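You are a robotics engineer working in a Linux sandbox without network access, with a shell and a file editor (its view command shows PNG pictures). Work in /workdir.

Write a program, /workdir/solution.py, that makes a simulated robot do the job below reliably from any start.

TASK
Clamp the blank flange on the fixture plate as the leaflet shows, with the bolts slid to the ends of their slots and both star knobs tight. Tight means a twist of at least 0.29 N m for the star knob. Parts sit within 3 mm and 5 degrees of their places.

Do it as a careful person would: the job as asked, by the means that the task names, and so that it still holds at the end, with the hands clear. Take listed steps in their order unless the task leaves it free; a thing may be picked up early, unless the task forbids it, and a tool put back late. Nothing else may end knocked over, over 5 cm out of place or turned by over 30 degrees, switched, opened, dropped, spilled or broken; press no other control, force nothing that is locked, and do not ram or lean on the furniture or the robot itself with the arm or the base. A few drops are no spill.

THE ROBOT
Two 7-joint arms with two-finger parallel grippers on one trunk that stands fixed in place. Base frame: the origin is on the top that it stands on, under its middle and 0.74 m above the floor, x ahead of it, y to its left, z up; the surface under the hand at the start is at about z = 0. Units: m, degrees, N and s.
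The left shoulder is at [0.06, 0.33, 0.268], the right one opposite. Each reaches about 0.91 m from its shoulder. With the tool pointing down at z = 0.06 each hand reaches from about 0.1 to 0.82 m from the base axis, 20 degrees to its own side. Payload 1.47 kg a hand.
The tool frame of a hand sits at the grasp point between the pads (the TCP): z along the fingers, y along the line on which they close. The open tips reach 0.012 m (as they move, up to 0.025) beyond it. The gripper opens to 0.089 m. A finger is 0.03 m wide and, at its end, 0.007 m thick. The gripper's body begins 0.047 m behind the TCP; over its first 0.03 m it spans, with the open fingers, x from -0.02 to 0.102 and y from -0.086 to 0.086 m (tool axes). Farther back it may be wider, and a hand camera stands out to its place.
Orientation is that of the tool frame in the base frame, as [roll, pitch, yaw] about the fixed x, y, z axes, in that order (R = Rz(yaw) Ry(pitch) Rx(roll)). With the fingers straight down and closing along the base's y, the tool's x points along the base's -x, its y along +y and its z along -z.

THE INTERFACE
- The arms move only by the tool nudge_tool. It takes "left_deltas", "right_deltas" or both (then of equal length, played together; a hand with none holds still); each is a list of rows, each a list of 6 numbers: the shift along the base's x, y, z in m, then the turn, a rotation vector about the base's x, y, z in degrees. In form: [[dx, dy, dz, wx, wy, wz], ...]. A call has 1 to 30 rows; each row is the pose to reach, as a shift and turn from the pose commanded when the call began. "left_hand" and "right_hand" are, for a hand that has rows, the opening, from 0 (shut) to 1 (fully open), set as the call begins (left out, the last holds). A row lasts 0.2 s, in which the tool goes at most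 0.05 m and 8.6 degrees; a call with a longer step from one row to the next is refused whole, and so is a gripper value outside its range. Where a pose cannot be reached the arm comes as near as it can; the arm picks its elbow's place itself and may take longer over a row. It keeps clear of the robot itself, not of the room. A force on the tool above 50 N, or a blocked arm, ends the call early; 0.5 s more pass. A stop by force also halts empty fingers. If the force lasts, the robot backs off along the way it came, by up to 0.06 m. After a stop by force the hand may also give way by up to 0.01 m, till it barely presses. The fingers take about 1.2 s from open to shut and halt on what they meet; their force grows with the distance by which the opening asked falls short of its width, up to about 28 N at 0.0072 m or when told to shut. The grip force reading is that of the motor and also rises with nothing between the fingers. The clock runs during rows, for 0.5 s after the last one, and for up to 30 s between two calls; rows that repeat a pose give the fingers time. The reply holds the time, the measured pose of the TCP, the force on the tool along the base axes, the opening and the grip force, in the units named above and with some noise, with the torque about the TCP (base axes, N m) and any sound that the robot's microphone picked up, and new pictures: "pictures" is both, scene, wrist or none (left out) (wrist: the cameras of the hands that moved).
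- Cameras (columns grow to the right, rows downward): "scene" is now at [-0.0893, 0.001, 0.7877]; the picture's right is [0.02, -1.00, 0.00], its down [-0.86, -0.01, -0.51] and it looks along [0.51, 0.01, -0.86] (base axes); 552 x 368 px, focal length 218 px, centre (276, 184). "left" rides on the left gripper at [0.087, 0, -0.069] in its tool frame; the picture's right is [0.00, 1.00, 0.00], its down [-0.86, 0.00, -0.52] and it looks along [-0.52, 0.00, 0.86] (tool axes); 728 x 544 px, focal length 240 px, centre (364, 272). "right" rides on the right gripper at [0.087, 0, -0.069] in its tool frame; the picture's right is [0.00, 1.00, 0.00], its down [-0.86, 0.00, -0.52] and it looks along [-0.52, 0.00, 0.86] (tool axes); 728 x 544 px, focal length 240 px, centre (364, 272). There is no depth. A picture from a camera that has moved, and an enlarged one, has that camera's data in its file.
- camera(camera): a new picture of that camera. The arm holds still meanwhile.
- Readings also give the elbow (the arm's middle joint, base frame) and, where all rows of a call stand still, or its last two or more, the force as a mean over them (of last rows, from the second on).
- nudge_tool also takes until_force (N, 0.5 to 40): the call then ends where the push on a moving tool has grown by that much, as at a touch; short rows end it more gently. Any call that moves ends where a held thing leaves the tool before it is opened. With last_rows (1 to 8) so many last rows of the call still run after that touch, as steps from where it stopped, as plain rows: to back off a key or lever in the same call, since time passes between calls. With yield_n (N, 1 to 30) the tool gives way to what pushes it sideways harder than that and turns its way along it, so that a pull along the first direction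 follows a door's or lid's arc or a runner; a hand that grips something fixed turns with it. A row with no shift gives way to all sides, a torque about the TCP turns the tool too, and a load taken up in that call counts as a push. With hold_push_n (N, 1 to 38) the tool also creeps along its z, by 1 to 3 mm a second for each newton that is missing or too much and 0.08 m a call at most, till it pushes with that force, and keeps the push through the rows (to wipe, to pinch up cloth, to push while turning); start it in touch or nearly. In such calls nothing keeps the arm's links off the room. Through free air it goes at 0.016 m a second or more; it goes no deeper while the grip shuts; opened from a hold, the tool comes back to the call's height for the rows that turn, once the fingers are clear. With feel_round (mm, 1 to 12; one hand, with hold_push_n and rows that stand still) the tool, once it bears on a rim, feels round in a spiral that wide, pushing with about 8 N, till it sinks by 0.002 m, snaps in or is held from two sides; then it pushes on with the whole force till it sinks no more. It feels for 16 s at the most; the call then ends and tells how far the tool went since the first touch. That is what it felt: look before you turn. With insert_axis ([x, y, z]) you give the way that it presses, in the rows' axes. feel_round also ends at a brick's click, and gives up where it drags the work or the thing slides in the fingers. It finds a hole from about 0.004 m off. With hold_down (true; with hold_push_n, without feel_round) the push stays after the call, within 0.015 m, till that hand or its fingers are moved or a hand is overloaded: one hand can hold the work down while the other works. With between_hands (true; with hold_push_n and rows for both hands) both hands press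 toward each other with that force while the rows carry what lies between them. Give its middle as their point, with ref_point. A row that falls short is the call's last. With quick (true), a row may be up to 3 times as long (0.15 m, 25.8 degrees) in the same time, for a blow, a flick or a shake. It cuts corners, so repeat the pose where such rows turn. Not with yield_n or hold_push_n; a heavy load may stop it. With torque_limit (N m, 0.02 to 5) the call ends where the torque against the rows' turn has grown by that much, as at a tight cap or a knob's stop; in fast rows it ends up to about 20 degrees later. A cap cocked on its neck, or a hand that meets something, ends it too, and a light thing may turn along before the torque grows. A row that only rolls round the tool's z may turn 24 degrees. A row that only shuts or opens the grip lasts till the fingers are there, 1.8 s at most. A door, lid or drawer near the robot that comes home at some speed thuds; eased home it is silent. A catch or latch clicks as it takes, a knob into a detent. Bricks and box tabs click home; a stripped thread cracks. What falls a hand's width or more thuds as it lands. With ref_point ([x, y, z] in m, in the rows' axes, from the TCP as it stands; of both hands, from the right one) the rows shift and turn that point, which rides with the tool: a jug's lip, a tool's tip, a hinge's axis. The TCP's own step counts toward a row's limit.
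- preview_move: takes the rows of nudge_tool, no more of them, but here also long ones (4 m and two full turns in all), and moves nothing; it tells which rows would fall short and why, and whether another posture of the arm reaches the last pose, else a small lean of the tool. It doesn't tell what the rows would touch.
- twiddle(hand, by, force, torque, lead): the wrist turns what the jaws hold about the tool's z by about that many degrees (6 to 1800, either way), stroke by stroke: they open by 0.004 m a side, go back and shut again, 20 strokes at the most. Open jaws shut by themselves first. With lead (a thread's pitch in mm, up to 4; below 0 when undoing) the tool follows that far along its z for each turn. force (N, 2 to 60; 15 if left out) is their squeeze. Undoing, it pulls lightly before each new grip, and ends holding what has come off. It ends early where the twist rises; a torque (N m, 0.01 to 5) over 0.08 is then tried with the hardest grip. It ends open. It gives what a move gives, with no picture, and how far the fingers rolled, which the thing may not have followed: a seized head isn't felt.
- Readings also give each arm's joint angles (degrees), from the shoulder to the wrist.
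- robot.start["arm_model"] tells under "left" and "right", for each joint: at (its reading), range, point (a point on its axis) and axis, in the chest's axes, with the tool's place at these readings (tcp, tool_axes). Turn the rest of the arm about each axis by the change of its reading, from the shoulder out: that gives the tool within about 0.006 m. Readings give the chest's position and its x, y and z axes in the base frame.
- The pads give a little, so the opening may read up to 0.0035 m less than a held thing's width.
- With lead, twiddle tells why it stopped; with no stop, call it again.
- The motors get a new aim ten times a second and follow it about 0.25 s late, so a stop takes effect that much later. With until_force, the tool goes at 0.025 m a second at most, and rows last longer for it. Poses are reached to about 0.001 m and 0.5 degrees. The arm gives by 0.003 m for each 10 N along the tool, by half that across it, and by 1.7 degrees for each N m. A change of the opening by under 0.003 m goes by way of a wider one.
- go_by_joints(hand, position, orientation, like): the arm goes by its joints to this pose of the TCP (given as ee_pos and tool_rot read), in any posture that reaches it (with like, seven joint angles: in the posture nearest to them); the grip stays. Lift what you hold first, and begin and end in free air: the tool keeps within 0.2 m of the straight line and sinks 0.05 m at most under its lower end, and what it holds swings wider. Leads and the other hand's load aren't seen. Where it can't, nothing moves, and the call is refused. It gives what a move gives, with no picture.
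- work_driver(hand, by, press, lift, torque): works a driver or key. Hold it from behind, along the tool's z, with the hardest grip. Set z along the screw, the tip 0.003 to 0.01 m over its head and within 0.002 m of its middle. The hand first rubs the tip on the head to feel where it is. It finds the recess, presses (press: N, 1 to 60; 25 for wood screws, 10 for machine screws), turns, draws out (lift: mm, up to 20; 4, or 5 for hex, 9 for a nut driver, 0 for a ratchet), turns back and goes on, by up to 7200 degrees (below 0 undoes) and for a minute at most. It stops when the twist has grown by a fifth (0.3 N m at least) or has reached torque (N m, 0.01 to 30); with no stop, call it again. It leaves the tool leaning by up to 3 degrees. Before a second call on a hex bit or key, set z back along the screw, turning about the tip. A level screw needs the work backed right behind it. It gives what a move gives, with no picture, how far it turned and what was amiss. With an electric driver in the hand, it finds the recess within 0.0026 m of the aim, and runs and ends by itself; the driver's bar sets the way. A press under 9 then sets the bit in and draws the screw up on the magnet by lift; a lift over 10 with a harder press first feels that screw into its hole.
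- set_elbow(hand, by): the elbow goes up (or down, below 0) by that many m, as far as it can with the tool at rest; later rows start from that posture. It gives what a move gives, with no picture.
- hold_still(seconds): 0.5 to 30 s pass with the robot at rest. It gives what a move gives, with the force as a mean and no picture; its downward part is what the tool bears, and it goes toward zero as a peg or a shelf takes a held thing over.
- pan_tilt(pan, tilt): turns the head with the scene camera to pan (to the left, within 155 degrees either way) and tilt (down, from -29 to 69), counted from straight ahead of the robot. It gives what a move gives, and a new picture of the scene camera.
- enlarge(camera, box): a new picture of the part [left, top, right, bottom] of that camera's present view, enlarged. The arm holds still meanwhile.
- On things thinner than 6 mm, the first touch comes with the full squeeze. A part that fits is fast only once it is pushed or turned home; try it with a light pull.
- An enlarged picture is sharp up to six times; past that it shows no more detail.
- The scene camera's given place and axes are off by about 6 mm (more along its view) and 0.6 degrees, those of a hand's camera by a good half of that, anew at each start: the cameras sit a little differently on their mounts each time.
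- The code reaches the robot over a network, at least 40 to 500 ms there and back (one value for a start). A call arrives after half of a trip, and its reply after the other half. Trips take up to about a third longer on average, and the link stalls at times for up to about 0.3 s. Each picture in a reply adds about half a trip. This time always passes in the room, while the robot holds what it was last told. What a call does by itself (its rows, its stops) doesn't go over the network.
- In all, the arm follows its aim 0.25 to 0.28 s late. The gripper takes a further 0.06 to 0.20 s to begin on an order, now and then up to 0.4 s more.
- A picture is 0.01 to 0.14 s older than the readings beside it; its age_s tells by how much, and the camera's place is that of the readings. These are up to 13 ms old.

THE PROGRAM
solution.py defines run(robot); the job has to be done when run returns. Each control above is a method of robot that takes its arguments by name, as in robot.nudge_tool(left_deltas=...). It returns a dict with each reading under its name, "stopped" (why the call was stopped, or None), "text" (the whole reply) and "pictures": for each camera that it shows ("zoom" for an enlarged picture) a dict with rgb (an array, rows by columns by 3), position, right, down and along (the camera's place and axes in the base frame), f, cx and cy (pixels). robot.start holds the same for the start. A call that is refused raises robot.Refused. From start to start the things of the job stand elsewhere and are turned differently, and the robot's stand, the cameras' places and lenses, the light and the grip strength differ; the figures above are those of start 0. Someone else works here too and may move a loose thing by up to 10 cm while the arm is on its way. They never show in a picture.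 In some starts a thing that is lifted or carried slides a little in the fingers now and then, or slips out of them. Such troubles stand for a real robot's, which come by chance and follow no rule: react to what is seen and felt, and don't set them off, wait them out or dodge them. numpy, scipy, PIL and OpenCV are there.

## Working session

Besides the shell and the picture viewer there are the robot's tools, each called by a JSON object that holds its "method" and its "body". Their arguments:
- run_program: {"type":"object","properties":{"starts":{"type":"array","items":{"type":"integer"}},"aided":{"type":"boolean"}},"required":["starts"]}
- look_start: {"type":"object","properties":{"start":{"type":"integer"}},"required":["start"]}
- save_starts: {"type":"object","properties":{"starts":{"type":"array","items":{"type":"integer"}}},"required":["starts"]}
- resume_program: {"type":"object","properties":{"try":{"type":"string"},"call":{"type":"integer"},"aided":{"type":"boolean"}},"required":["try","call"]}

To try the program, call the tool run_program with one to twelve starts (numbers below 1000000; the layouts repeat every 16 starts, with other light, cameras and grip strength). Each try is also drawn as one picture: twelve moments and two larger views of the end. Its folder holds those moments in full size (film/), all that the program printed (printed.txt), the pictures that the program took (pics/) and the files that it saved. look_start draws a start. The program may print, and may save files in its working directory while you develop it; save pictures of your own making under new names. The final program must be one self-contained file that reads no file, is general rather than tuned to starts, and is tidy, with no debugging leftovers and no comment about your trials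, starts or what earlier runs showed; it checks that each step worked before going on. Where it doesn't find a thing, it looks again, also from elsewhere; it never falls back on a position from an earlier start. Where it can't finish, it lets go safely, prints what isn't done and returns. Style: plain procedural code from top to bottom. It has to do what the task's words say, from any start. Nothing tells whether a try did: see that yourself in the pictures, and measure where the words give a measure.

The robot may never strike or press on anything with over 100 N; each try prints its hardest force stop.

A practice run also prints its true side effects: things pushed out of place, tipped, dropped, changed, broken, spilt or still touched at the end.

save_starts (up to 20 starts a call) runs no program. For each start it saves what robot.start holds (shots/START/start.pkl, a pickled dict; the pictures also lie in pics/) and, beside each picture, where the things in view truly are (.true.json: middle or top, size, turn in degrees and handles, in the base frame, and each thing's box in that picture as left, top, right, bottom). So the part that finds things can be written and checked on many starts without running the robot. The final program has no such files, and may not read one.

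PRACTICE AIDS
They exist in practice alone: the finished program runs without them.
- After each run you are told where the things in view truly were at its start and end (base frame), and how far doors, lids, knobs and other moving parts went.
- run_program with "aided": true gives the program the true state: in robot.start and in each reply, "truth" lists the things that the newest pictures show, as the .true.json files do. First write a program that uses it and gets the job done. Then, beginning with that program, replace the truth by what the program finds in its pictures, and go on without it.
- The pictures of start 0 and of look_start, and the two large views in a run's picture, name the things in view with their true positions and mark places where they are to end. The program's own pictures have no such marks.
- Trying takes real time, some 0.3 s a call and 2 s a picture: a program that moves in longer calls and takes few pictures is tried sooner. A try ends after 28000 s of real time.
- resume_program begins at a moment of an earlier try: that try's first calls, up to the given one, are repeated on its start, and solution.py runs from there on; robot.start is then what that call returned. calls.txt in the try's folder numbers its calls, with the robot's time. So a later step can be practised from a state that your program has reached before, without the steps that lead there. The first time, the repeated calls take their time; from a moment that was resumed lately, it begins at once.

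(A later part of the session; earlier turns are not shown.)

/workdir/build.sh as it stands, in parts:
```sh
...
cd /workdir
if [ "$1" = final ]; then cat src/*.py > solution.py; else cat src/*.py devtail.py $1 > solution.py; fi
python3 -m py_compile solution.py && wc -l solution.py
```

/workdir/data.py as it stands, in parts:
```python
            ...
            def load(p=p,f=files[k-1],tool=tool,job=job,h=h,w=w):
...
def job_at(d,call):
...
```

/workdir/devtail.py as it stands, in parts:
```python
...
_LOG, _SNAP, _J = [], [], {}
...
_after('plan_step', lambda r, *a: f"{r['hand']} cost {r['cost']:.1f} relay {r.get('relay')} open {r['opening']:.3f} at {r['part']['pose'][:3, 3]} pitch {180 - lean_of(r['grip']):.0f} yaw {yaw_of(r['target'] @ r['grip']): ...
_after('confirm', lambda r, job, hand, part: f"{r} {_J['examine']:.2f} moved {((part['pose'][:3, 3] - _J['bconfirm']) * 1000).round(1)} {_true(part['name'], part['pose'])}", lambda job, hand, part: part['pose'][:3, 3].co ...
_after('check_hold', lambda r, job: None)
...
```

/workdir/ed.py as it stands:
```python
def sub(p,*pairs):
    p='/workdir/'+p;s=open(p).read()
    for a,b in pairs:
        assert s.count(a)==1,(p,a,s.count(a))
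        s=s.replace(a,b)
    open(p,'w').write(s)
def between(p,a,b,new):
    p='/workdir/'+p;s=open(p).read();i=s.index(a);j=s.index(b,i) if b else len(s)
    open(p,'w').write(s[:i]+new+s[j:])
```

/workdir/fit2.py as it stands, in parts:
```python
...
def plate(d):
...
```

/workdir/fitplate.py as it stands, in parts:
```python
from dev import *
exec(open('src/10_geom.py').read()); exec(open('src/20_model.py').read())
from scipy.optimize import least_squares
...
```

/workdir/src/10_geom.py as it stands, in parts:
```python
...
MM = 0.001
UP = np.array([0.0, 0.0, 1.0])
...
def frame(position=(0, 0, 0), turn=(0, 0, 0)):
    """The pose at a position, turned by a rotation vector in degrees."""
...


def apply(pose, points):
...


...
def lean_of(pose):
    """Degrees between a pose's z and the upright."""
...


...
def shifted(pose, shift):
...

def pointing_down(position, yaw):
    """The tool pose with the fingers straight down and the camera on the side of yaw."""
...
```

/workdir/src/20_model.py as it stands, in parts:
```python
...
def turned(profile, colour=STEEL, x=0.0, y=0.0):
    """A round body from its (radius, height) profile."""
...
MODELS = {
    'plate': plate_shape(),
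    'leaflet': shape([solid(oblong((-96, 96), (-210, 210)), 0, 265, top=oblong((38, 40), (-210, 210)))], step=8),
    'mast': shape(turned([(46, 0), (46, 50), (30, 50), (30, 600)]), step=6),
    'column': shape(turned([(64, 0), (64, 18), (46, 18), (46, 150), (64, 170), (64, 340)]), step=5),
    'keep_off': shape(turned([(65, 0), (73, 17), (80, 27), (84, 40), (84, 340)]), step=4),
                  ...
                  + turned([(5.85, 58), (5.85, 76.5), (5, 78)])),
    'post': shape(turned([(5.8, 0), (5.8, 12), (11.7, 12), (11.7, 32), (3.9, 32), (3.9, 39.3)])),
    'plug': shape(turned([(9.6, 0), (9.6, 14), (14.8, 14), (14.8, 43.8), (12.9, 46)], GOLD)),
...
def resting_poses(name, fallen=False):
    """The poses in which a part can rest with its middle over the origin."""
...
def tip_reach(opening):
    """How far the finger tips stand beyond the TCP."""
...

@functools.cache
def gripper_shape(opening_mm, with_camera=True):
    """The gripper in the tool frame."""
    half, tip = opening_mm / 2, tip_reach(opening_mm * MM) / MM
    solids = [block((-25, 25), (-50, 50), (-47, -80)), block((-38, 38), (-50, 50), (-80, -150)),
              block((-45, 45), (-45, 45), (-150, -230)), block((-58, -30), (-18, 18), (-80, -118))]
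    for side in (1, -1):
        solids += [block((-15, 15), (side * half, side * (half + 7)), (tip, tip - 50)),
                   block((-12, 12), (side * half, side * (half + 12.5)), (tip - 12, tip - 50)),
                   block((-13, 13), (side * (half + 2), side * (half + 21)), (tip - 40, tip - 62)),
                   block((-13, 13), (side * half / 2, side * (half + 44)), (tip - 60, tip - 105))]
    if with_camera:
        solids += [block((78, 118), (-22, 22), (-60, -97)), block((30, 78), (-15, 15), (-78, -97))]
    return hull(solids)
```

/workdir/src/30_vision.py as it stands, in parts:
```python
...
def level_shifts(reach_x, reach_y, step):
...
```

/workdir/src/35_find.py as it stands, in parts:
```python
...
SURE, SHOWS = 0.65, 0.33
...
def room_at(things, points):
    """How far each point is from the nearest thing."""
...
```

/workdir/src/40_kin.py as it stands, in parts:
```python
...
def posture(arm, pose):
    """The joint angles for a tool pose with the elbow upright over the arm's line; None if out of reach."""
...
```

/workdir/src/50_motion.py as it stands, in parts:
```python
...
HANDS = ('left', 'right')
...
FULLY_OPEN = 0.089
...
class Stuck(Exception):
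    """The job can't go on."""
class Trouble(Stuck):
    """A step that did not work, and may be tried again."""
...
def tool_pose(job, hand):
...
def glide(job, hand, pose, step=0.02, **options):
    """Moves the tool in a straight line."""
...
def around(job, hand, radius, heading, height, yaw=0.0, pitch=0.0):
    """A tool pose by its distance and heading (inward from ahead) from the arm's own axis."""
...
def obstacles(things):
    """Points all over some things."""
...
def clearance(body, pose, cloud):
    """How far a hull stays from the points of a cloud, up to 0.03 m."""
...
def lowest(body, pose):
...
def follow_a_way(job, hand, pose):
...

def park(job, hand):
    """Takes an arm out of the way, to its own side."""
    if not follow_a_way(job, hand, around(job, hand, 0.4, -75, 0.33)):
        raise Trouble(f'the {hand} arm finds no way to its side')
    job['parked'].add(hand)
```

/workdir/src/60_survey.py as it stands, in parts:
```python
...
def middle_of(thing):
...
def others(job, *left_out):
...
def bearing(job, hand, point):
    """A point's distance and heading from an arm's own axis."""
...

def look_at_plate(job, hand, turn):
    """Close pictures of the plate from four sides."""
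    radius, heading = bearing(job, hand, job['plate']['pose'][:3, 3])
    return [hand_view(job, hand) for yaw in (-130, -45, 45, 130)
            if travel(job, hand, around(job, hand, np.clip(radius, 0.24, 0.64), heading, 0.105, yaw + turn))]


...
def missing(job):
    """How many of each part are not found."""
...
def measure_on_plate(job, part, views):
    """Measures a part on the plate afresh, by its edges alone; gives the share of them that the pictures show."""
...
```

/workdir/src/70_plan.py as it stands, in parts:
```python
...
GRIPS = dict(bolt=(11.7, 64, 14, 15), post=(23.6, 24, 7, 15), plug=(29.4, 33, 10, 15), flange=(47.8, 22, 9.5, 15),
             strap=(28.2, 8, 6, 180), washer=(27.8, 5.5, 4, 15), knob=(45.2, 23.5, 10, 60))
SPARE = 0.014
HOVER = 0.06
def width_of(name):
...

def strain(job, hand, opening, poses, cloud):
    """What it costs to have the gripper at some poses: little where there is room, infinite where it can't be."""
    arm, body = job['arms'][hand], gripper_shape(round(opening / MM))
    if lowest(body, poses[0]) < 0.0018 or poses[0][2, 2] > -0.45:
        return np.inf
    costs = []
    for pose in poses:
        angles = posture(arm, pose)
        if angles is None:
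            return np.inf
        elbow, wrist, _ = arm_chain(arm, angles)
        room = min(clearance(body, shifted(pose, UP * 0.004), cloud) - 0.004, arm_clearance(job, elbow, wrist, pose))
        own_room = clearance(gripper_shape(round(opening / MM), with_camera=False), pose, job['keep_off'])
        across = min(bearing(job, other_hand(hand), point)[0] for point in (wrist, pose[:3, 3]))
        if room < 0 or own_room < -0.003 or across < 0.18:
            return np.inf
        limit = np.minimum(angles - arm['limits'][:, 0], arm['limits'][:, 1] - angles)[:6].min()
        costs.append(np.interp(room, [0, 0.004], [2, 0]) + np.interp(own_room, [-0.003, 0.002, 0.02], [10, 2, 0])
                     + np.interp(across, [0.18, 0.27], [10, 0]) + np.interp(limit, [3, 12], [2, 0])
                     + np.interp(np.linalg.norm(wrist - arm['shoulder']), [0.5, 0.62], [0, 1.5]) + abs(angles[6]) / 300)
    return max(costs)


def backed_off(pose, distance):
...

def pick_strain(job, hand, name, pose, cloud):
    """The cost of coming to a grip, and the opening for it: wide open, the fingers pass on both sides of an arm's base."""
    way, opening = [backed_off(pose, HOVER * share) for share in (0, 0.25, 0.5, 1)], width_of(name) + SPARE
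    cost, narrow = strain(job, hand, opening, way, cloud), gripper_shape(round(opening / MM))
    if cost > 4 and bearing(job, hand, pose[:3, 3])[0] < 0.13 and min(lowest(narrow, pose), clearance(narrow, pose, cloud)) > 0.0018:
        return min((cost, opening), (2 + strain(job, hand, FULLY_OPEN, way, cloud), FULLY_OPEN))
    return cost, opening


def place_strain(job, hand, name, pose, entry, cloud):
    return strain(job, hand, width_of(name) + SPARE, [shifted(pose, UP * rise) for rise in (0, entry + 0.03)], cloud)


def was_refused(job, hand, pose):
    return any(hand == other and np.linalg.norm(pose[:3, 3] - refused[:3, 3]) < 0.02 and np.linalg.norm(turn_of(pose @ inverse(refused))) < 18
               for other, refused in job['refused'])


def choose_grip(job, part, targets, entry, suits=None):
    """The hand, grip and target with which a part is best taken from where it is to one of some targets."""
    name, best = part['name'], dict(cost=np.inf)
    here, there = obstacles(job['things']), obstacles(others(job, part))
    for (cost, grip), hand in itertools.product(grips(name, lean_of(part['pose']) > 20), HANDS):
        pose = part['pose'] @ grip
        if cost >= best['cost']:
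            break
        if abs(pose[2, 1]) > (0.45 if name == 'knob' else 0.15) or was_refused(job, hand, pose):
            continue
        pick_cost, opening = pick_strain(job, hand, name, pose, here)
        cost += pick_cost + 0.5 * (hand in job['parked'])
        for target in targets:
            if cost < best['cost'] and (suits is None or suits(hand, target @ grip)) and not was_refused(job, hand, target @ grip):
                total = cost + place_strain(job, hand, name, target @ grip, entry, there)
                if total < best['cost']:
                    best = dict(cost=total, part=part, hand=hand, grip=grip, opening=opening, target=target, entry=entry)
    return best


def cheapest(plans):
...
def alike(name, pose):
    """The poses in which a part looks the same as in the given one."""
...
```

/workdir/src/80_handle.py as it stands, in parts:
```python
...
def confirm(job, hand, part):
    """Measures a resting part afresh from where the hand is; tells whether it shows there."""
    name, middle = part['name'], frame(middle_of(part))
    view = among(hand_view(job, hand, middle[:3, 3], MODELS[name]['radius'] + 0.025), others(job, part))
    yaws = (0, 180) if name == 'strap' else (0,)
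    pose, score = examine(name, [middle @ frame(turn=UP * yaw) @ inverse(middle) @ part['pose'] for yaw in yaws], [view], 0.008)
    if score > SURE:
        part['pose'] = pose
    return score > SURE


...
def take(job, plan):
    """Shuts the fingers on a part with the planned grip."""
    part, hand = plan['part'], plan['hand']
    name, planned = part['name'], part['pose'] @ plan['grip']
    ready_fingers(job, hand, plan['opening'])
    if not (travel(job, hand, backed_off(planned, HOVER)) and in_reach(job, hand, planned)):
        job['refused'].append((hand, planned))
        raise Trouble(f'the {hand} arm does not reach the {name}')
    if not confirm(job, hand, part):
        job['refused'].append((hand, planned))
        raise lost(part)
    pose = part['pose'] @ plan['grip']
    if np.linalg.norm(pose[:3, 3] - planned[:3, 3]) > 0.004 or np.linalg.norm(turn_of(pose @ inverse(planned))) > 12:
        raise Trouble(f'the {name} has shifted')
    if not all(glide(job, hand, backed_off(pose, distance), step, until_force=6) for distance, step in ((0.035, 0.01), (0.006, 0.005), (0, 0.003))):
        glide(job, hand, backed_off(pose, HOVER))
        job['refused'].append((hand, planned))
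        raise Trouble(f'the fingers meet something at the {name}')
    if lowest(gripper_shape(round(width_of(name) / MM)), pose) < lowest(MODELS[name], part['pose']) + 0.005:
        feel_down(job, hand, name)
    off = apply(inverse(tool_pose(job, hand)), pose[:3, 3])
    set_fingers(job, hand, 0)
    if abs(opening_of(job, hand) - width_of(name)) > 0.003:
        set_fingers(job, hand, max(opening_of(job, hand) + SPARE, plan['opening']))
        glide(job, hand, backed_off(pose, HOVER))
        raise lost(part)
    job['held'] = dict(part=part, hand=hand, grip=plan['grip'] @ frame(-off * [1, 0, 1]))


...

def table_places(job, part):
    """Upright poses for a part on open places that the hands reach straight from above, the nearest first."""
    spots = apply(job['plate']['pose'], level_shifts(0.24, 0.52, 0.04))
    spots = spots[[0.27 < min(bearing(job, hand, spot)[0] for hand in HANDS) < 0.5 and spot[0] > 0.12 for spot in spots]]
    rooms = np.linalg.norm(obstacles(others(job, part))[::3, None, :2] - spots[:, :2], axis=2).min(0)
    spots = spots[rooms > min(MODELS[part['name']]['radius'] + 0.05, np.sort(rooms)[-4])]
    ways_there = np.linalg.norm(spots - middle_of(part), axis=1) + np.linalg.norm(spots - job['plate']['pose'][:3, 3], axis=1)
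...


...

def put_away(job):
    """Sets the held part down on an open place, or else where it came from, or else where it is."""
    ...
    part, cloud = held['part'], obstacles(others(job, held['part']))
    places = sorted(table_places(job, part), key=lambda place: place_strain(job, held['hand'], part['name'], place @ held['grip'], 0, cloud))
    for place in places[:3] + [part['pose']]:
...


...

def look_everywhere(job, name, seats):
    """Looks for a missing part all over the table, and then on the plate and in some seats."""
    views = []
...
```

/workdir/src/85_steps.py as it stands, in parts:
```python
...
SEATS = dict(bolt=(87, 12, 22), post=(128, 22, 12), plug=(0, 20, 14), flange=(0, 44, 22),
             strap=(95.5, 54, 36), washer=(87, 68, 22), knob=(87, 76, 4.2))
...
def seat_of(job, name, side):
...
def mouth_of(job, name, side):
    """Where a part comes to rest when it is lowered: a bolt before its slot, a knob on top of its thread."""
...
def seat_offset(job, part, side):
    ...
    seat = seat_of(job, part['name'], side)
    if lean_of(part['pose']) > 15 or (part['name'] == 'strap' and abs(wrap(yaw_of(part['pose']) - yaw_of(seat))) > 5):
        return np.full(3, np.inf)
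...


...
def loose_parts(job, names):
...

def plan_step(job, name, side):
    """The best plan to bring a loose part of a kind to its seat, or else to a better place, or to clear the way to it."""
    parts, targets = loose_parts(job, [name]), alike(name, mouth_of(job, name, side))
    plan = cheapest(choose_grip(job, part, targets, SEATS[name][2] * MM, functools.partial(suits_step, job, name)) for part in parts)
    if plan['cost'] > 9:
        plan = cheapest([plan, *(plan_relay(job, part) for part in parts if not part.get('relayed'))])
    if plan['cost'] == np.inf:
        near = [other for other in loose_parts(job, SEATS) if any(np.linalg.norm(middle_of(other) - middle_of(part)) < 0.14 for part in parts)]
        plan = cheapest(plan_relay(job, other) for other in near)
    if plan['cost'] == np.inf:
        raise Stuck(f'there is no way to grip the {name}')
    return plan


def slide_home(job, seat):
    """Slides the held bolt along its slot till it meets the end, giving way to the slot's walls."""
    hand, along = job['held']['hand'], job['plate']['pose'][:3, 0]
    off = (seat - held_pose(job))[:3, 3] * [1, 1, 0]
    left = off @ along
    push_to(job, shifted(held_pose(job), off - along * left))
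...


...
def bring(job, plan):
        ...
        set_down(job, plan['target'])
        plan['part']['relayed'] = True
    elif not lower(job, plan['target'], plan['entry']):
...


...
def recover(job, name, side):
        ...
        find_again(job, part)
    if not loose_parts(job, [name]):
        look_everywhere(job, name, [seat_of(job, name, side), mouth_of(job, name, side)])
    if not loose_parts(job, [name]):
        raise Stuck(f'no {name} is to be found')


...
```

View /workdir/pics/m.png

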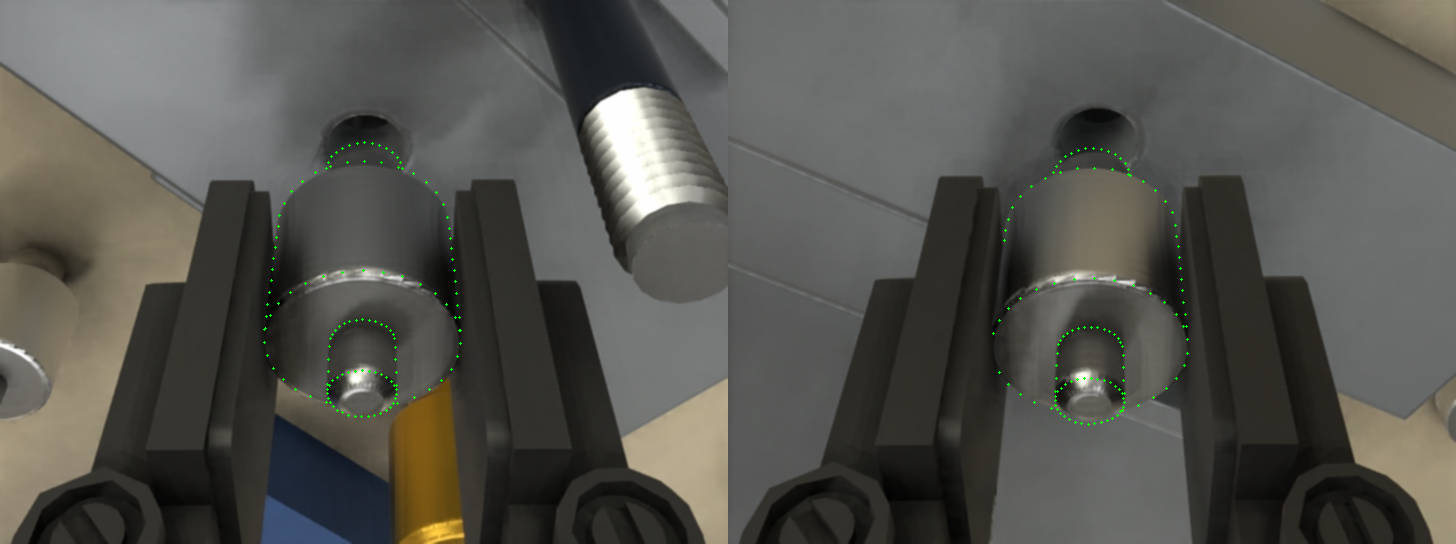

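```bash
cd /workdir && python3 - <<'E'
from ed import *
sub('src/20_model.py',("turned([(5.8, 0), (5.8, 12), (11.7, 12), (11.7, 32), (3.9, 32), (3.9, 39.3)])","turned([(5.8, 0), (5.8, 12.2), (11.7, 12.2), (11.7, 31.8), (3.9, 31.8), (3.9, 38.8)])"))
between('src/50_motion.py','def park(job, hand):',None,'''def park(job, hand):
    """Takes an arm out of the way, to its own side; where no way starts, it first draws straight up."""
    for _ in range(3):
        if follow_a_way(job, hand, around(job, hand, 0.4, -75, 0.33)):
            job['parked'].add(hand)
            return
        glide(job, hand, shifted(tool_pose(job, hand), UP * 0.08), until_force=10)
    raise Trouble(f'the {hand} arm finds no way to its side')
''')
between('src/70_plan.py','@functools.cache\ndef grips','def strain(','''@functools.cache
def grips(name, fallen=False):
    """The tool's poses on a part, in the part's frame, each after its cost; the best come first."""
    _, height, depth, step = GRIPS[name]
    pitches = (0, -10, 10, -20, 20, -30, 30, -45, 45, -60, 60, -90, 90)
    shares, drops = ((1, 0.5, 0.1), (0, 20, 40) if name == 'bolt' else (0,)) if fallen else ((1, 0.5), (0,))
    options = []
    for yaw, pitch, aside, share, drop in itertools.product(range(0, 360, step), pitches, (0, 10, -10), shares, drops):
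        pad = np.array([aside * MM, 0, tip_reach(width_of(name)) - depth * share * MM])
        options.append((abs(pitch) / 8 + abs(aside) / 7 + 3 * (1 - share) + drop / 30,
                        pointing_down(UP * (height - drop) * MM, yaw) @ frame(turn=(0, pitch, 0)) @ frame(-pad)))
    return sorted(options, key=lambda option: option[0])


''')
between('src/70_plan.py','def pick_strain(','def place_strain(','''def pick_strain(job, hand, name, pose, cloud):
    """The cost of coming to a grip, and the opening for it.

    Narrow fingers fit into a tight spot; wide open, they pass on both sides of an arm's base."""
    way = [backed_off(pose, HOVER * share) for share in (0, 0.25, 0.5, 1)]
    usual, narrow = width_of(name) + SPARE, width_of(name) + 0.006
    if lowest(gripper_shape(round(usual / MM)), pose) < 0.0018 or posture(job['arms'][hand], pose) is None:
        return np.inf, usual
    room, options = clearance(gripper_shape(round(usual / MM)), pose, cloud), [(0, usual)]
    if room < 0.0018:
        options.append((4, narrow))
    elif bearing(job, hand, pose[:3, 3])[0] < 0.13:
        options.append((2, FULLY_OPEN))
    return min((extra + strain(job, hand, opening, way, cloud), opening) for extra, opening in options)


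''')
between('src/80_handle.py','def table_places(','def put_away(','''def open_spots(job, part):
    """Three open places for a part that the hands reach straight from above, near its way to the plate."""
    spots = apply(job['plate']['pose'], level_shifts(0.24, 0.52, 0.04))
    spots = spots[[0.27 < bearing(job, nearer_hand(job, spot), spot)[0] < 0.5 and spot[0] > 0.12 for spot in spots]]
    rooms = np.linalg.norm(obstacles(job['things'])[::3, None, :2] - spots[:, :2], axis=2).min(0)
    spots = spots[rooms > min(MODELS[part['name']]['radius'] + 0.05, np.sort(rooms)[-6])]
    ways_there = np.linalg.norm(spots - middle_of(part), axis=1) + np.linalg.norm(spots - job['plate']['pose'][:3, 3], axis=1)
    return spots[np.argsort(ways_there)][:6:2]


def upright_places(job, part):
    return [pose for spot in open_spots(job, part) for pose in alike(part['name'], frame(spot))]


def lying_places(job, part):
    """Poses in which a fallen part lies on an open place, across the line from the nearer arm."""
    centred, poses = shifted(part['pose'], -middle_of(part)), []
    for spot, across in itertools.product(open_spots(job, part), (90, -90)):
        out = spot - job['arms'][nearer_hand(job, spot)]['shoulder']
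        pose = frame(turn=UP * (across + np.degrees(np.arctan2(out[1], out[0]) - np.arctan2(centred[1, 2], centred[0, 2])))) @ centred
        poses.append(shifted(pose, spot - UP * lowest(MODELS[part['name']], pose)))
    return poses


def plan_relay(job, part):
    """A plan to set a part on an open place from where it can be taken better: upright if that can be done."""
    plan = choose_grip(job, part, upright_places(job, part), 0)
    if plan['cost'] > 15 and has_fallen(part):
        plan = cheapest([plan, choose_grip(job, part, lying_places(job, part), 0)])
    return dict(plan, cost=plan['cost'] + 6, relay=True)


''')
sub('src/80_handle.py',("sorted(table_places(job, part), key","sorted(upright_places(job, part), key"),
('''    yaws = (0, 180) if name == 'strap' else (0,)
''','''    if lowest(MODELS[name], part['pose']) > 0.004:
        return measure_on_plate(job, part, [view]) > SHOWS
    yaws = (0, 180) if name == 'strap' else (0,)
'''),
('''        job['refused'].append((hand, planned))
        raise Trouble(f'the {hand} arm does not reach''','''        job['refused'].append((hand, planned))
        park(job, hand)
        raise Trouble(f'the {hand} arm does not reach'''),
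('''def look_everywhere(job, name, seats):
    """Looks for a missing part all over the table, and then on the plate and in some seats."""''','''def look_everywhere(job, name, seats):
    """Looks for what is missing of a kind all over the table, and then on the plate and in some seats."""'''))
sub('src/70_plan.py',("grips(name, lean_of(part['pose']) > 20)","grips(name, has_fallen(part))"),
('''def choose_grip(''','''def has_fallen(part):
    return lean_of(part['pose']) > 15


def choose_grip('''))
sub('src/60_survey.py',('''def look_at_plate(''','''def nearer_hand(job, point):
    return min(HANDS, key=lambda hand: bearing(job, hand, point)[0])


def look_at_plate('''))
between('src/85_steps.py','def plan_step(','def slide_home(','''def plan_step(job, name, side):
    """The best plan to bring a loose part of a kind to its seat, or else to a better place, or to clear the way to it."""
    parts, targets = loose_parts(job, [name]), alike(name, mouth_of(job, name, side))
    plan = cheapest(choose_grip(job, part, targets, SEATS[name][2] * MM, functools.partial(suits_step, job, name)) for part in parts)
    if plan['cost'] > 9:
        plan = cheapest([plan, *(plan_relay(job, part) for part in parts if plan['cost'] == np.inf or not part.get('relayed'))])

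    def distance(other):
        return min(np.linalg.norm(middle_of(other) - middle_of(part)) for part in parts)

    for other in sorted(loose_parts(job, SEATS), key=distance):
        if plan['cost'] == np.inf and 0 < distance(other) < 0.14 and not other.get('relayed'):
            plan = plan_relay(job, other)
    if plan['cost'] == np.inf:
        raise Stuck(f'there is no way to grip the {name}')
    return plan


''')
sub('src/85_steps.py',("plan['part']['relayed'] = True","plan['part']['relayed'] = not has_fallen(plan['part'])"),
("if lean_of(part['pose']) > 15 or (part","if has_fallen(part) or (part"),
('''    if not loose_parts(job, [name]):
        look_everywhere(job, name, [seat_of(job, name, side), mouth_of(job, name, side)])
    if not loose_parts(job, [name]):
        raise Stuck(f'no {name} is to be found')
''','''    look_everywhere(job, name, [seat_of(job, name, side), mouth_of(job, name, side)])
    if missing(job)[name]:
        raise Stuck(f'a {name} is not to be found')
'''))
sub('devtail.py',("f\"{r} {_J['examine']:.2f} moved","f\"{r} {_J.get('examine', 0):.2f} moved"))
E
cat > t35.py <<'E'
from data import *
for d,call,name,side in (('runs/023_start272',202,'post',-1),('runs/023_start278',106,'bolt',-1),('runs/023_start280',108,'bolt',1)):
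    job,_=job_at(d,call)
    if d.endswith('280'):
        job['things']=[t for t in job['things'] if t['name']!='bolt']+[dict(name='bolt',pose=frame((0.374,-0.062,0),UP*-167)@resting_poses('bolt',True)[0])]
    t=time.time()
    try:
        r=plan_step(job,name,side);print(d,r['part']['name'],r['hand'],'cost %.1f'%r['cost'],r.get('relay'),'open',r['opening'],'pitch',round(180-lean_of(r['grip'])),'target',r['target'][:3,3],round(lean_of(r['target'])),round(time.time()-t),'s')
    except Stuck as e: print(d,e,round(time.time()-t))
E
OMP_NUM_THREADS=1 python3 t35.py
```

```text
runs/023_start272 post left cost 17.8 True open 0.0376 pitch 90 target [ 0.1979 -0.0578  0.0116] 90 6 s
runs/023_start278 washer right cost 6.6 True open 0.041800000000000004 pitch 0 target [ 0.3003 -0.17    0.    ] 0 8 s
runs/023_start280 knob right cost 6.3 True open 0.0592 pitch 0 target [ 0.4199 -0.2401  0.    ] 0 4 s
```

```bash
cd /workdir && python3 - <<'E'
from ed import *
sub('src/70_plan.py',("        if abs(pose[2, 1]) > (0.45 if name == 'knob' else 0.15) or was_refused(job, hand, pose):","        if abs(pose[2, 1]) > 0.52 or was_refused(job, hand, pose):"),
("cost += pick_cost + 0.5 * (hand in job['parked'])","cost += pick_cost + 8 * abs(pose[2, 1]) + 0.5 * (hand in job['parked'])"))
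E
OMP_NUM_THREADS=1 python3 t35.py
cat > t36.py <<'E'
# random topples from the true starting places: how often is there a plan for the fallen part itself?
from data import *
rng=np.random.default_rng(int(sys.argv[1]));runs=sorted(glob.glob('runs/022_*')+glob.glob('runs/023_*'))
for k in range(14):
    d=runs[rng.integers(len(runs))];name=('bolt','post')[k%2]
    snaps=pickle.load(open(d+'/snap.pkl','rb'));S=[s for s in snaps if s[1]==(name,1)]
    if not S: continue
    job,_=job_at(d,S[0][0]);P=loose_parts(job,[name]);p=P[rng.integers(len(P))]
    for _ in range(50):
        yaw=rng.uniform(0,360);pose=frame(p['pose'][:3,3],UP*yaw)@frame((0.045 if name=='bolt' else 0.02,rng.normal()*(0.005 if name=='bolt' else 0.04),0))@resting_poses(name,True)[0]
        if room_at(others(job,p),apply(pose,MODELS[name]['skin'][:,:3])).min()>0:break
    job['things']=[t for t in job['things'] if t['name']!=name]+[dict(name=name,pose=pose)];t=time.time()
    gap=room_at(job['things'][:-1],apply(pose,MODELS[name]['skin'][:,:3])).min();m=apply(pose,MODELS[name]['middle'])
    try:
        r=plan_step(job,name,1);s=f"{r['part']['name']} {r['hand']} cost {r['cost']:.1f} relay {r.get('relay')} open {r['opening']:.3f} pitch {180-lean_of(r['grip']):.0f} tilt {(r['part']['pose']@r['grip'])[2,1]:.2f} target lean {lean_of(r['target']):.0f}"
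    except Stuck as e: s=str(e)
    print(d[5:],name,m[:2].round(3),'r %.2f'%bearing(job,nearer_hand(job,m),m)[0],'gap %.3f'%gap,s,round(time.time()-t),'s',flush=True)
E
(OMP_NUM_THREADS=1 timeout 550 python3 t36.py 1 > a.txt 2>&1 &  OMP_NUM_THREADS=1 timeout 550 python3 t36.py 2 > b.txt 2>&1; wait); cat a.txt b.txt
```

```text
runs/023_start272 post left cost 17.8 True open 0.0376 pitch 90 target [ 0.1979 -0.0578  0.0116] 90 10 s
runs/023_start278 washer right cost 6.6 True open 0.041800000000000004 pitch 0 target [ 0.3003 -0.17    0.    ] 0 12 s
runs/023_start280 knob right cost 6.3 True open 0.0592 pitch 0 target [ 0.4199 -0.2401  0.    ] 0 8 s
022_start270 bolt [ 0.198 -0.327] r 0.14 gap 0.009 bolt right cost 20.1 relay True open 0.026 pitch 60 tilt -0.00 target lean 0 5 s
023_start280 bolt [0.055 0.097] r 0.23 gap 0.059 bolt left cost 11.3 relay None open 0.026 pitch 45 tilt -0.00 target lean 0 3 s
022_start269 post [0.263 0.272] r 0.21 gap 0.000 there is no way to grip the post 6 s
022_start270 bolt [ 0.367 -0.25 ] r 0.32 gap 0.022 bolt left cost 14.9 relay None open 0.026 pitch 60 tilt -0.00 target lean 0 7 s
022_start269 post [0.282 0.267] r 0.23 gap 0.003 post left cost 21.5 relay True open 0.038 pitch 60 tilt -0.26 target lean 90 8 s
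022_start270 bolt [ 0.454 -0.281] r 0.40 gap 0.005 bolt right cost 19.2 relay True open 0.026 pitch 60 tilt -0.00 target lean 0 3 s
022_start259 bolt [ 0.296 -0.36 ] r 0.24 gap 0.015 strap right cost 15.2 relay True open 0.042 pitch 30 tilt 0.00 target lean 0 6 s
022_start260 bolt [ 0.363 -0.123] r 0.37 gap 0.036 bolt left cost 12.8 relay None open 0.026 pitch 60 tilt -0.00 target lean 0 3 s
022_start270 bolt [ 0.172 -0.358] r 0.12 gap 0.030 bolt right cost 20.2 relay True open 0.026 pitch 60 tilt -0.00 target lean 0 3 s
023_start278 bolt [0.228 0.069] r 0.31 gap 0.005 bolt right cost 21.0 relay True open 0.026 pitch 90 tilt -0.00 target lean 95 10 s
022_start270 post [0.417 0.426] r 0.37 gap 0.025 post left cost 18.4 relay True open 0.038 pitch 90 tilt -0.00 target lean 90 7 s
023_start280 bolt [0.135 0.09 ] r 0.25 gap 0.076 bolt left cost 12.3 relay None open 0.026 pitch 45 tilt -0.00 target lean 0 4 s
022_start261 post [0.304 0.472] r 0.28 gap 0.007 post left cost 19.3 relay True open 0.038 pitch 90 tilt -0.00 target lean 90 4 s
023_start274 bolt [ 0.407 -0.208] r 0.37 gap 0.018 bolt right cost 16.7 relay True open 0.026 pitch 45 tilt -0.00 target lean 0 4 s
022_start261 post [0.342 0.441] r 0.30 gap 0.024 post left cost 17.1 relay True open 0.038 pitch 60 tilt 0.00 target lean 0 3 s
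022_start269 bolt [ 0.296 -0.228] r 0.26 gap 0.033 bolt right cost 23.2 relay True open 0.026 pitch 90 tilt -0.00 target lean 95 8 s
023_start274 bolt [ 0.193 -0.206] r 0.18 gap 0.019 bolt right cost 19.3 relay True open 0.026 pitch 60 tilt -0.00 target lean 0 5 s
022_start269 post [0.471 0.258] r 0.42 gap 0.028 post left cost 18.5 relay True open 0.038 pitch 90 tilt 0.00 target lean 90 5 s
023_start272 bolt [ 0.4   -0.428] r 0.35 gap 0.060 bolt right cost 18.6 relay True open 0.026 pitch 60 tilt -0.00 target lean 0 3 s
022_start261 post [0.437 0.099] r 0.44 gap 0.006 there is no way to grip the post 8 s
023_start278 bolt [ 0.109 -0.22 ] r 0.12 gap 0.023 there is no way to grip the bolt 7 s
022_start271 post [0.384 0.253] r 0.33 gap 0.036 post right cost 17.2 relay True open 0.038 pitch 60 tilt -0.00 target lean 90 10 s
```

```bash
cd /workdir && ls && wc -l src/*.py && cat build.sh && cat devtail.py && cat drop.py
```

```text
__pycache__
a.txt
b.txt
base.py
build.sh
cal0.npy
cal0pic.npy
cal0tool.npy
cal16.pkl
core.py
data.py
dev.py
devrun.py
devtail.py
drop.py
ed.py
exp.py
exp1.py
fit2.py
fit3.py
fitplate.py
kin0.py
lay.py
mech.py
mont.py
old
p.out
pics
runs
shots
slides.py
solution.py
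src
start0
stats.py
t.txt
t1.py
t10.py
t11.py
t12.py
t2.py
t20.py
t21.py
t22.py
t23.py
t24.py
t25.py
t26.py
t27.py
t28.py
t29.py
t3.py
t30.py
t31.py
t32.py
t33.py
t34.py
t35.py
t36.py
t4.py
t5.py
t6.py
t7.py
t8.py
t9.py
   63 src/10_geom.py
  186 src/20_model.py
  206 src/30_vision.py
  134 src/35_find.py
   56 src/40_kin.py
  236 src/50_motion.py
  180 src/60_survey.py
  113 src/70_plan.py
  226 src/80_handle.py
  231 src/85_steps.py
   22 src/90_run.py
 1653 total
#!/bin/sh
cd /workdir
if [ "$1" = final ]; then cat src/*.py > solution.py; else cat src/*.py devtail.py $1 > solution.py; fi
python3 -m py_compile solution.py && wc -l solution.py


# ---- development logging
import pickle, time, traceback
np.set_printoptions(precision=4, suppress=True, linewidth=200)
_LOG, _SNAP, _J = [], [], {}
_NAMES = {'centring plug': 'plug', 'blank flange': 'flange', 'heel post': 'post', 'slot bolt': 'bolt', 'clamp strap': 'strap', 'thick washer': 'washer', 'star knob': 'knob', 'pin holder': 'holder'}
_OUT = open('debug.txt', 'w')


def _p(*a):
    print(f'[{_J.get("n", 0)}]', *a, file=_OUT, flush=True)


class _Spy:
    def __init__(self, robot):
        self.r, self.start, self.Refused = robot, robot.start, robot.Refused
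        _LOG.append(('start', {}, self.slim(robot.start)))

    def slim(self, reply):
        out = dict(reply)
        out['pictures'] = {k: {a: b for a, b in p.items() if a != 'rgb'} for k, p in (reply.get('pictures') or {}).items()}
        return out

    def __getattr__(self, name):
        def go(**kw):
            _J['n'] = _J.get('n', 0) + 1
            try:
                reply = getattr(self.r, name)(**kw)
            except self.Refused as e:
                _LOG.append((name, kw, {'refused': str(e)}))
                _p('   REFUSED', name, kw.get('hand'), np.round(kw.get('position', 0), 3), np.round(kw.get('like', 0)), str(e)[:140])
                raise
            _LOG.append((name, kw, self.slim(reply)))
            reply = dict(reply)
            if reply.get('pictures'):
                _J['truth'] = reply.get('truth')
            reply.pop('truth', None)
            if name == 'preview_move' and 'fall short' in reply['text']:
                _p('   preview', reply['text'][:400])
            if reply.get('stopped') and not ('until_force' in kw and 'as was asked' in reply['stopped']) or 'feel_round' in kw:
                _p('   stop', name, {k: v for k, v in kw.items() if 'deltas' not in k and k not in ('like', 'orientation', 'position')}, reply['stopped'], [l[:200] for l in reply['text'].split('\n') if 'felt' in l or 'sound' in l or 'heard' in l])
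            return reply
        return go


def _true(name, pose):
    T = [t for t in _J.get('truth') or [] if _NAMES.get(t['name']) == name]
    if not T:
        return ''
    m = apply(pose, MODELS[name]['middle'])
    t = min(T, key=lambda t: np.linalg.norm(t['centre'] - m))
    return f"err {((m - t['centre']) * 1000).round(1)} yaw {wrap(yaw_of(pose) - t['yaw'] - 180 * (name == 'strap'), PERIODS.get(name, 1)):.1f} tilt {lean_of(pose):.1f}/{t['tilt']}"


def _after(fname, report, before=None):
    f = globals()[fname]

    def g(*a, **k):
        b = before(*a, **k) if before else None
        _J['b' + fname] = b
        try:
            r = f(*a, **k)
        except Stuck as e:
            _p(fname, 'raises', type(e).__name__, e)
            raise
        except Exception:
            _p(fname, 'CRASH', traceback.format_exc())
            raise
        t = report(r, *a, **k)
        if t:
            _p(fname, t)
        return r
    globals()[fname] = g


def _snap(job, *a):
    _J['job'] = job
    _SNAP.append((_J.get('n', 0), a, pickle.dumps({k: v for k, v in job.items() if k not in ('robot', 'now')})))
    _p('=====', *a, 't', job['now']['time'])


def _last_examine(r, name, poses, views, reach):
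    _J['examine'] = r[1]


def _hold(r, job):
    h = job['held']
    d = inverse(h['grip'])[:3, 3] - inverse(_J['bmeasure_hold'])[:3, 3]
    return f"change {(d * 1000).round(1)} {turn_of(inverse(h['grip']) @ _J['bmeasure_hold']).round(1)} {_true(h['part']['name'], held_pose(job))}"


_after('examine', _last_examine)
_after('match', lambda r, *a: _J.setdefault('m', []).append(r))
_after('calibrate', lambda r, *a: f'{r[0][:2, 3]} {yaw_of(r[0]):.2f} score {r[2]:.2f}')
_after('detect', lambda r, *a: ' '.join(f"{p['name']}({p['pose'][0, 3]:.3f},{p['pose'][1, 3]:.3f},{lean_of(p['pose']):.0f}) {p['score']:.2f}" for p in r) or 'nothing')
_after('fit_part', lambda r, *a: None, _snap)
_after('try_step', lambda r, *a: None)
_after('survey', lambda r, *a: None)
_after('plan_step', lambda r, *a: f"{r['hand']} cost {r['cost']:.1f} relay {r.get('relay')} open {r['opening']:.3f} at {r['part']['pose'][:3, 3]} pitch {180 - lean_of(r['grip']):.0f} yaw {yaw_of(r['target'] @ r['grip']):.0f}")
_after('confirm', lambda r, job, hand, part: f"{r} {_J.get('examine', 0):.2f} moved {((part['pose'][:3, 3] - _J['bconfirm']) * 1000).round(1)} {_true(part['name'], part['pose'])}", lambda job, hand, part: part['pose'][:3, 3].copy())
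_after('check_hold', lambda r, job: None)
_after('feel_down', lambda r, job, hand, name: f"z {reading(job, hand, 'ee_pos')[2]} F {reading(job, hand, 'contact_force')} {bool(job['now']['stopped'])}")
_after('take_in_place', lambda r, job, part, side: f"{r['hand']} cost {r['cost']:.1f}")
_after('search_plate', lambda r, job, name, seats: f'missing {missing(job)[name]}')
_after('put_away', lambda r, job: 'done')
_after('let_down', lambda r, job: 'done')
_after('find_again', lambda r, job, part: f"last {part['pose'][:3, 3]}")
_after('take', lambda r, job, plan: f"width {opening_of(job, plan['hand'])} z {reading(job, plan['hand'], 'ee_pos')[2]} F {reading(job, plan['hand'], 'contact_force')}")
_after('measure_hold', _hold, lambda job: job['held']['grip'])
_after('push_to', lambda r, job, *a, **k: f"left {((a[0] - held_pose(job))[:3, 3] * 1000).round(1)} F {reading(job, job['held']['hand'], 'contact_force')} {'stop' if job['now']['stopped'] else ''}")
_after('nudge', lambda r, job, hand, row, rows=1, **k: k.get('until_force') == 8 and f"row {(np.array(row[:3]) * 1000).round(1)} at {(reading(job, hand, 'ee_pos') * 1000).round(1)} F {reading(job, hand, 'contact_force')} free {r}")
_after('lower', lambda r, job, target, entry: f"{r} off {((held_pose(job) - target)[:3, 3] * 1000).round(1)}")
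_after('screw_tight', lambda r, job, axis: f"z {held_pose(job)[2, 3]:.4f} M {reading(job, job['held']['hand'], 'moment')}")
_after('check_seat', lambda r, job, hand, part, side: f"{((part['pose'] - seat_of(job, part['name'], side))[:3, 3] * 1000).round(1)}")
_after('measure_on_plate', lambda r, job, part, views: f"{part['name']} score {r:.2f} {part['pose'][:3, 3]} {_true(part['name'], part['pose'])}")
_run = run


def run(robot):
    t = time.process_time()
    try:
        _run(_Spy(robot))
    except Exception:
        print(traceback.format_exc())
    import resource
    print('cpu', round(time.process_time() - t), 'MB', resource.getrusage(resource.RUSAGE_SELF).ru_maxrss // 1024)
    pickle.dump(_LOG, open('log.pkl', 'wb'))
    pickle.dump(_SNAP, open('snap.pkl', 'wb'))
    _OUT.close()


# ---- deliberate drops
_lift, _slide, _DONE = lift, slide_home, set()


def _drop(job, hand):
    w = opening_of(job, hand)
    set_fingers(job, hand, w + 0.03)
    glide(job, hand, shifted(tool_pose(job, hand), UP * 0.06))
    set_fingers(job, hand, 0)
    _p('DROPPED', job['held']['part']['name'], [(t['centre'], t['tilt'], t['yaw']) for t in _LOG[-1][2].get('truth') or [] if _NAMES.get(t['name']) == job['held']['part']['name']])
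    check_hold(job)


def lift(job):
    _lift(job)
    name, hand = job['held']['part']['name'], job['held']['hand']
    rng = np.random.default_rng(int(job['robot'].start['left_ee_pos'][0] * 1e4) + len(_DONE))
    if name in _DONE or name not in _SAB or bearing(job, hand, tool_pose(job, hand)[:3, 3])[0] < 0.22:
        return
    _DONE.add(name)
    if _SAB[name] == 'plate':
        spot = apply(job['plate']['pose'], (rng.choice([-1, 1]) * rng.uniform(0.035, 0.06), rng.choice([-1, 1]) * rng.uniform(0.07, 0.135), 0.075))
        travel(job, hand, shifted(tool_pose(job, hand), spot - held_pose(job)[:3, 3]))
    else:
        tool = tool_pose(job, hand)
        pivot = frame(middle_of(dict(job['held']['part'], pose=held_pose(job))))
        turn = tool[:3, 1] * _SAB[name] * (1 if (frame(turn=tool[:3, 1] * 10) @ tool)[2, 0] > tool[2, 0] else -1)
        glide(job, hand, pivot @ frame(turn=turn) @ inverse(pivot) @ tool)
    _drop(job, hand)


def slide_home(job, seat):
    if 'slide' in _DONE or 'slide' not in _SAB:
        return _slide(job, seat)
    _DONE.add('slide')
    nudge(job, job['held']['hand'], [0.03, 0, 0, 0, 0, 0], 8, until_force=8)
    raise Trouble('sabotage')


_SAB = dict(bolt=42, post=35, plug=45, washer='plate', slide=1)
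```

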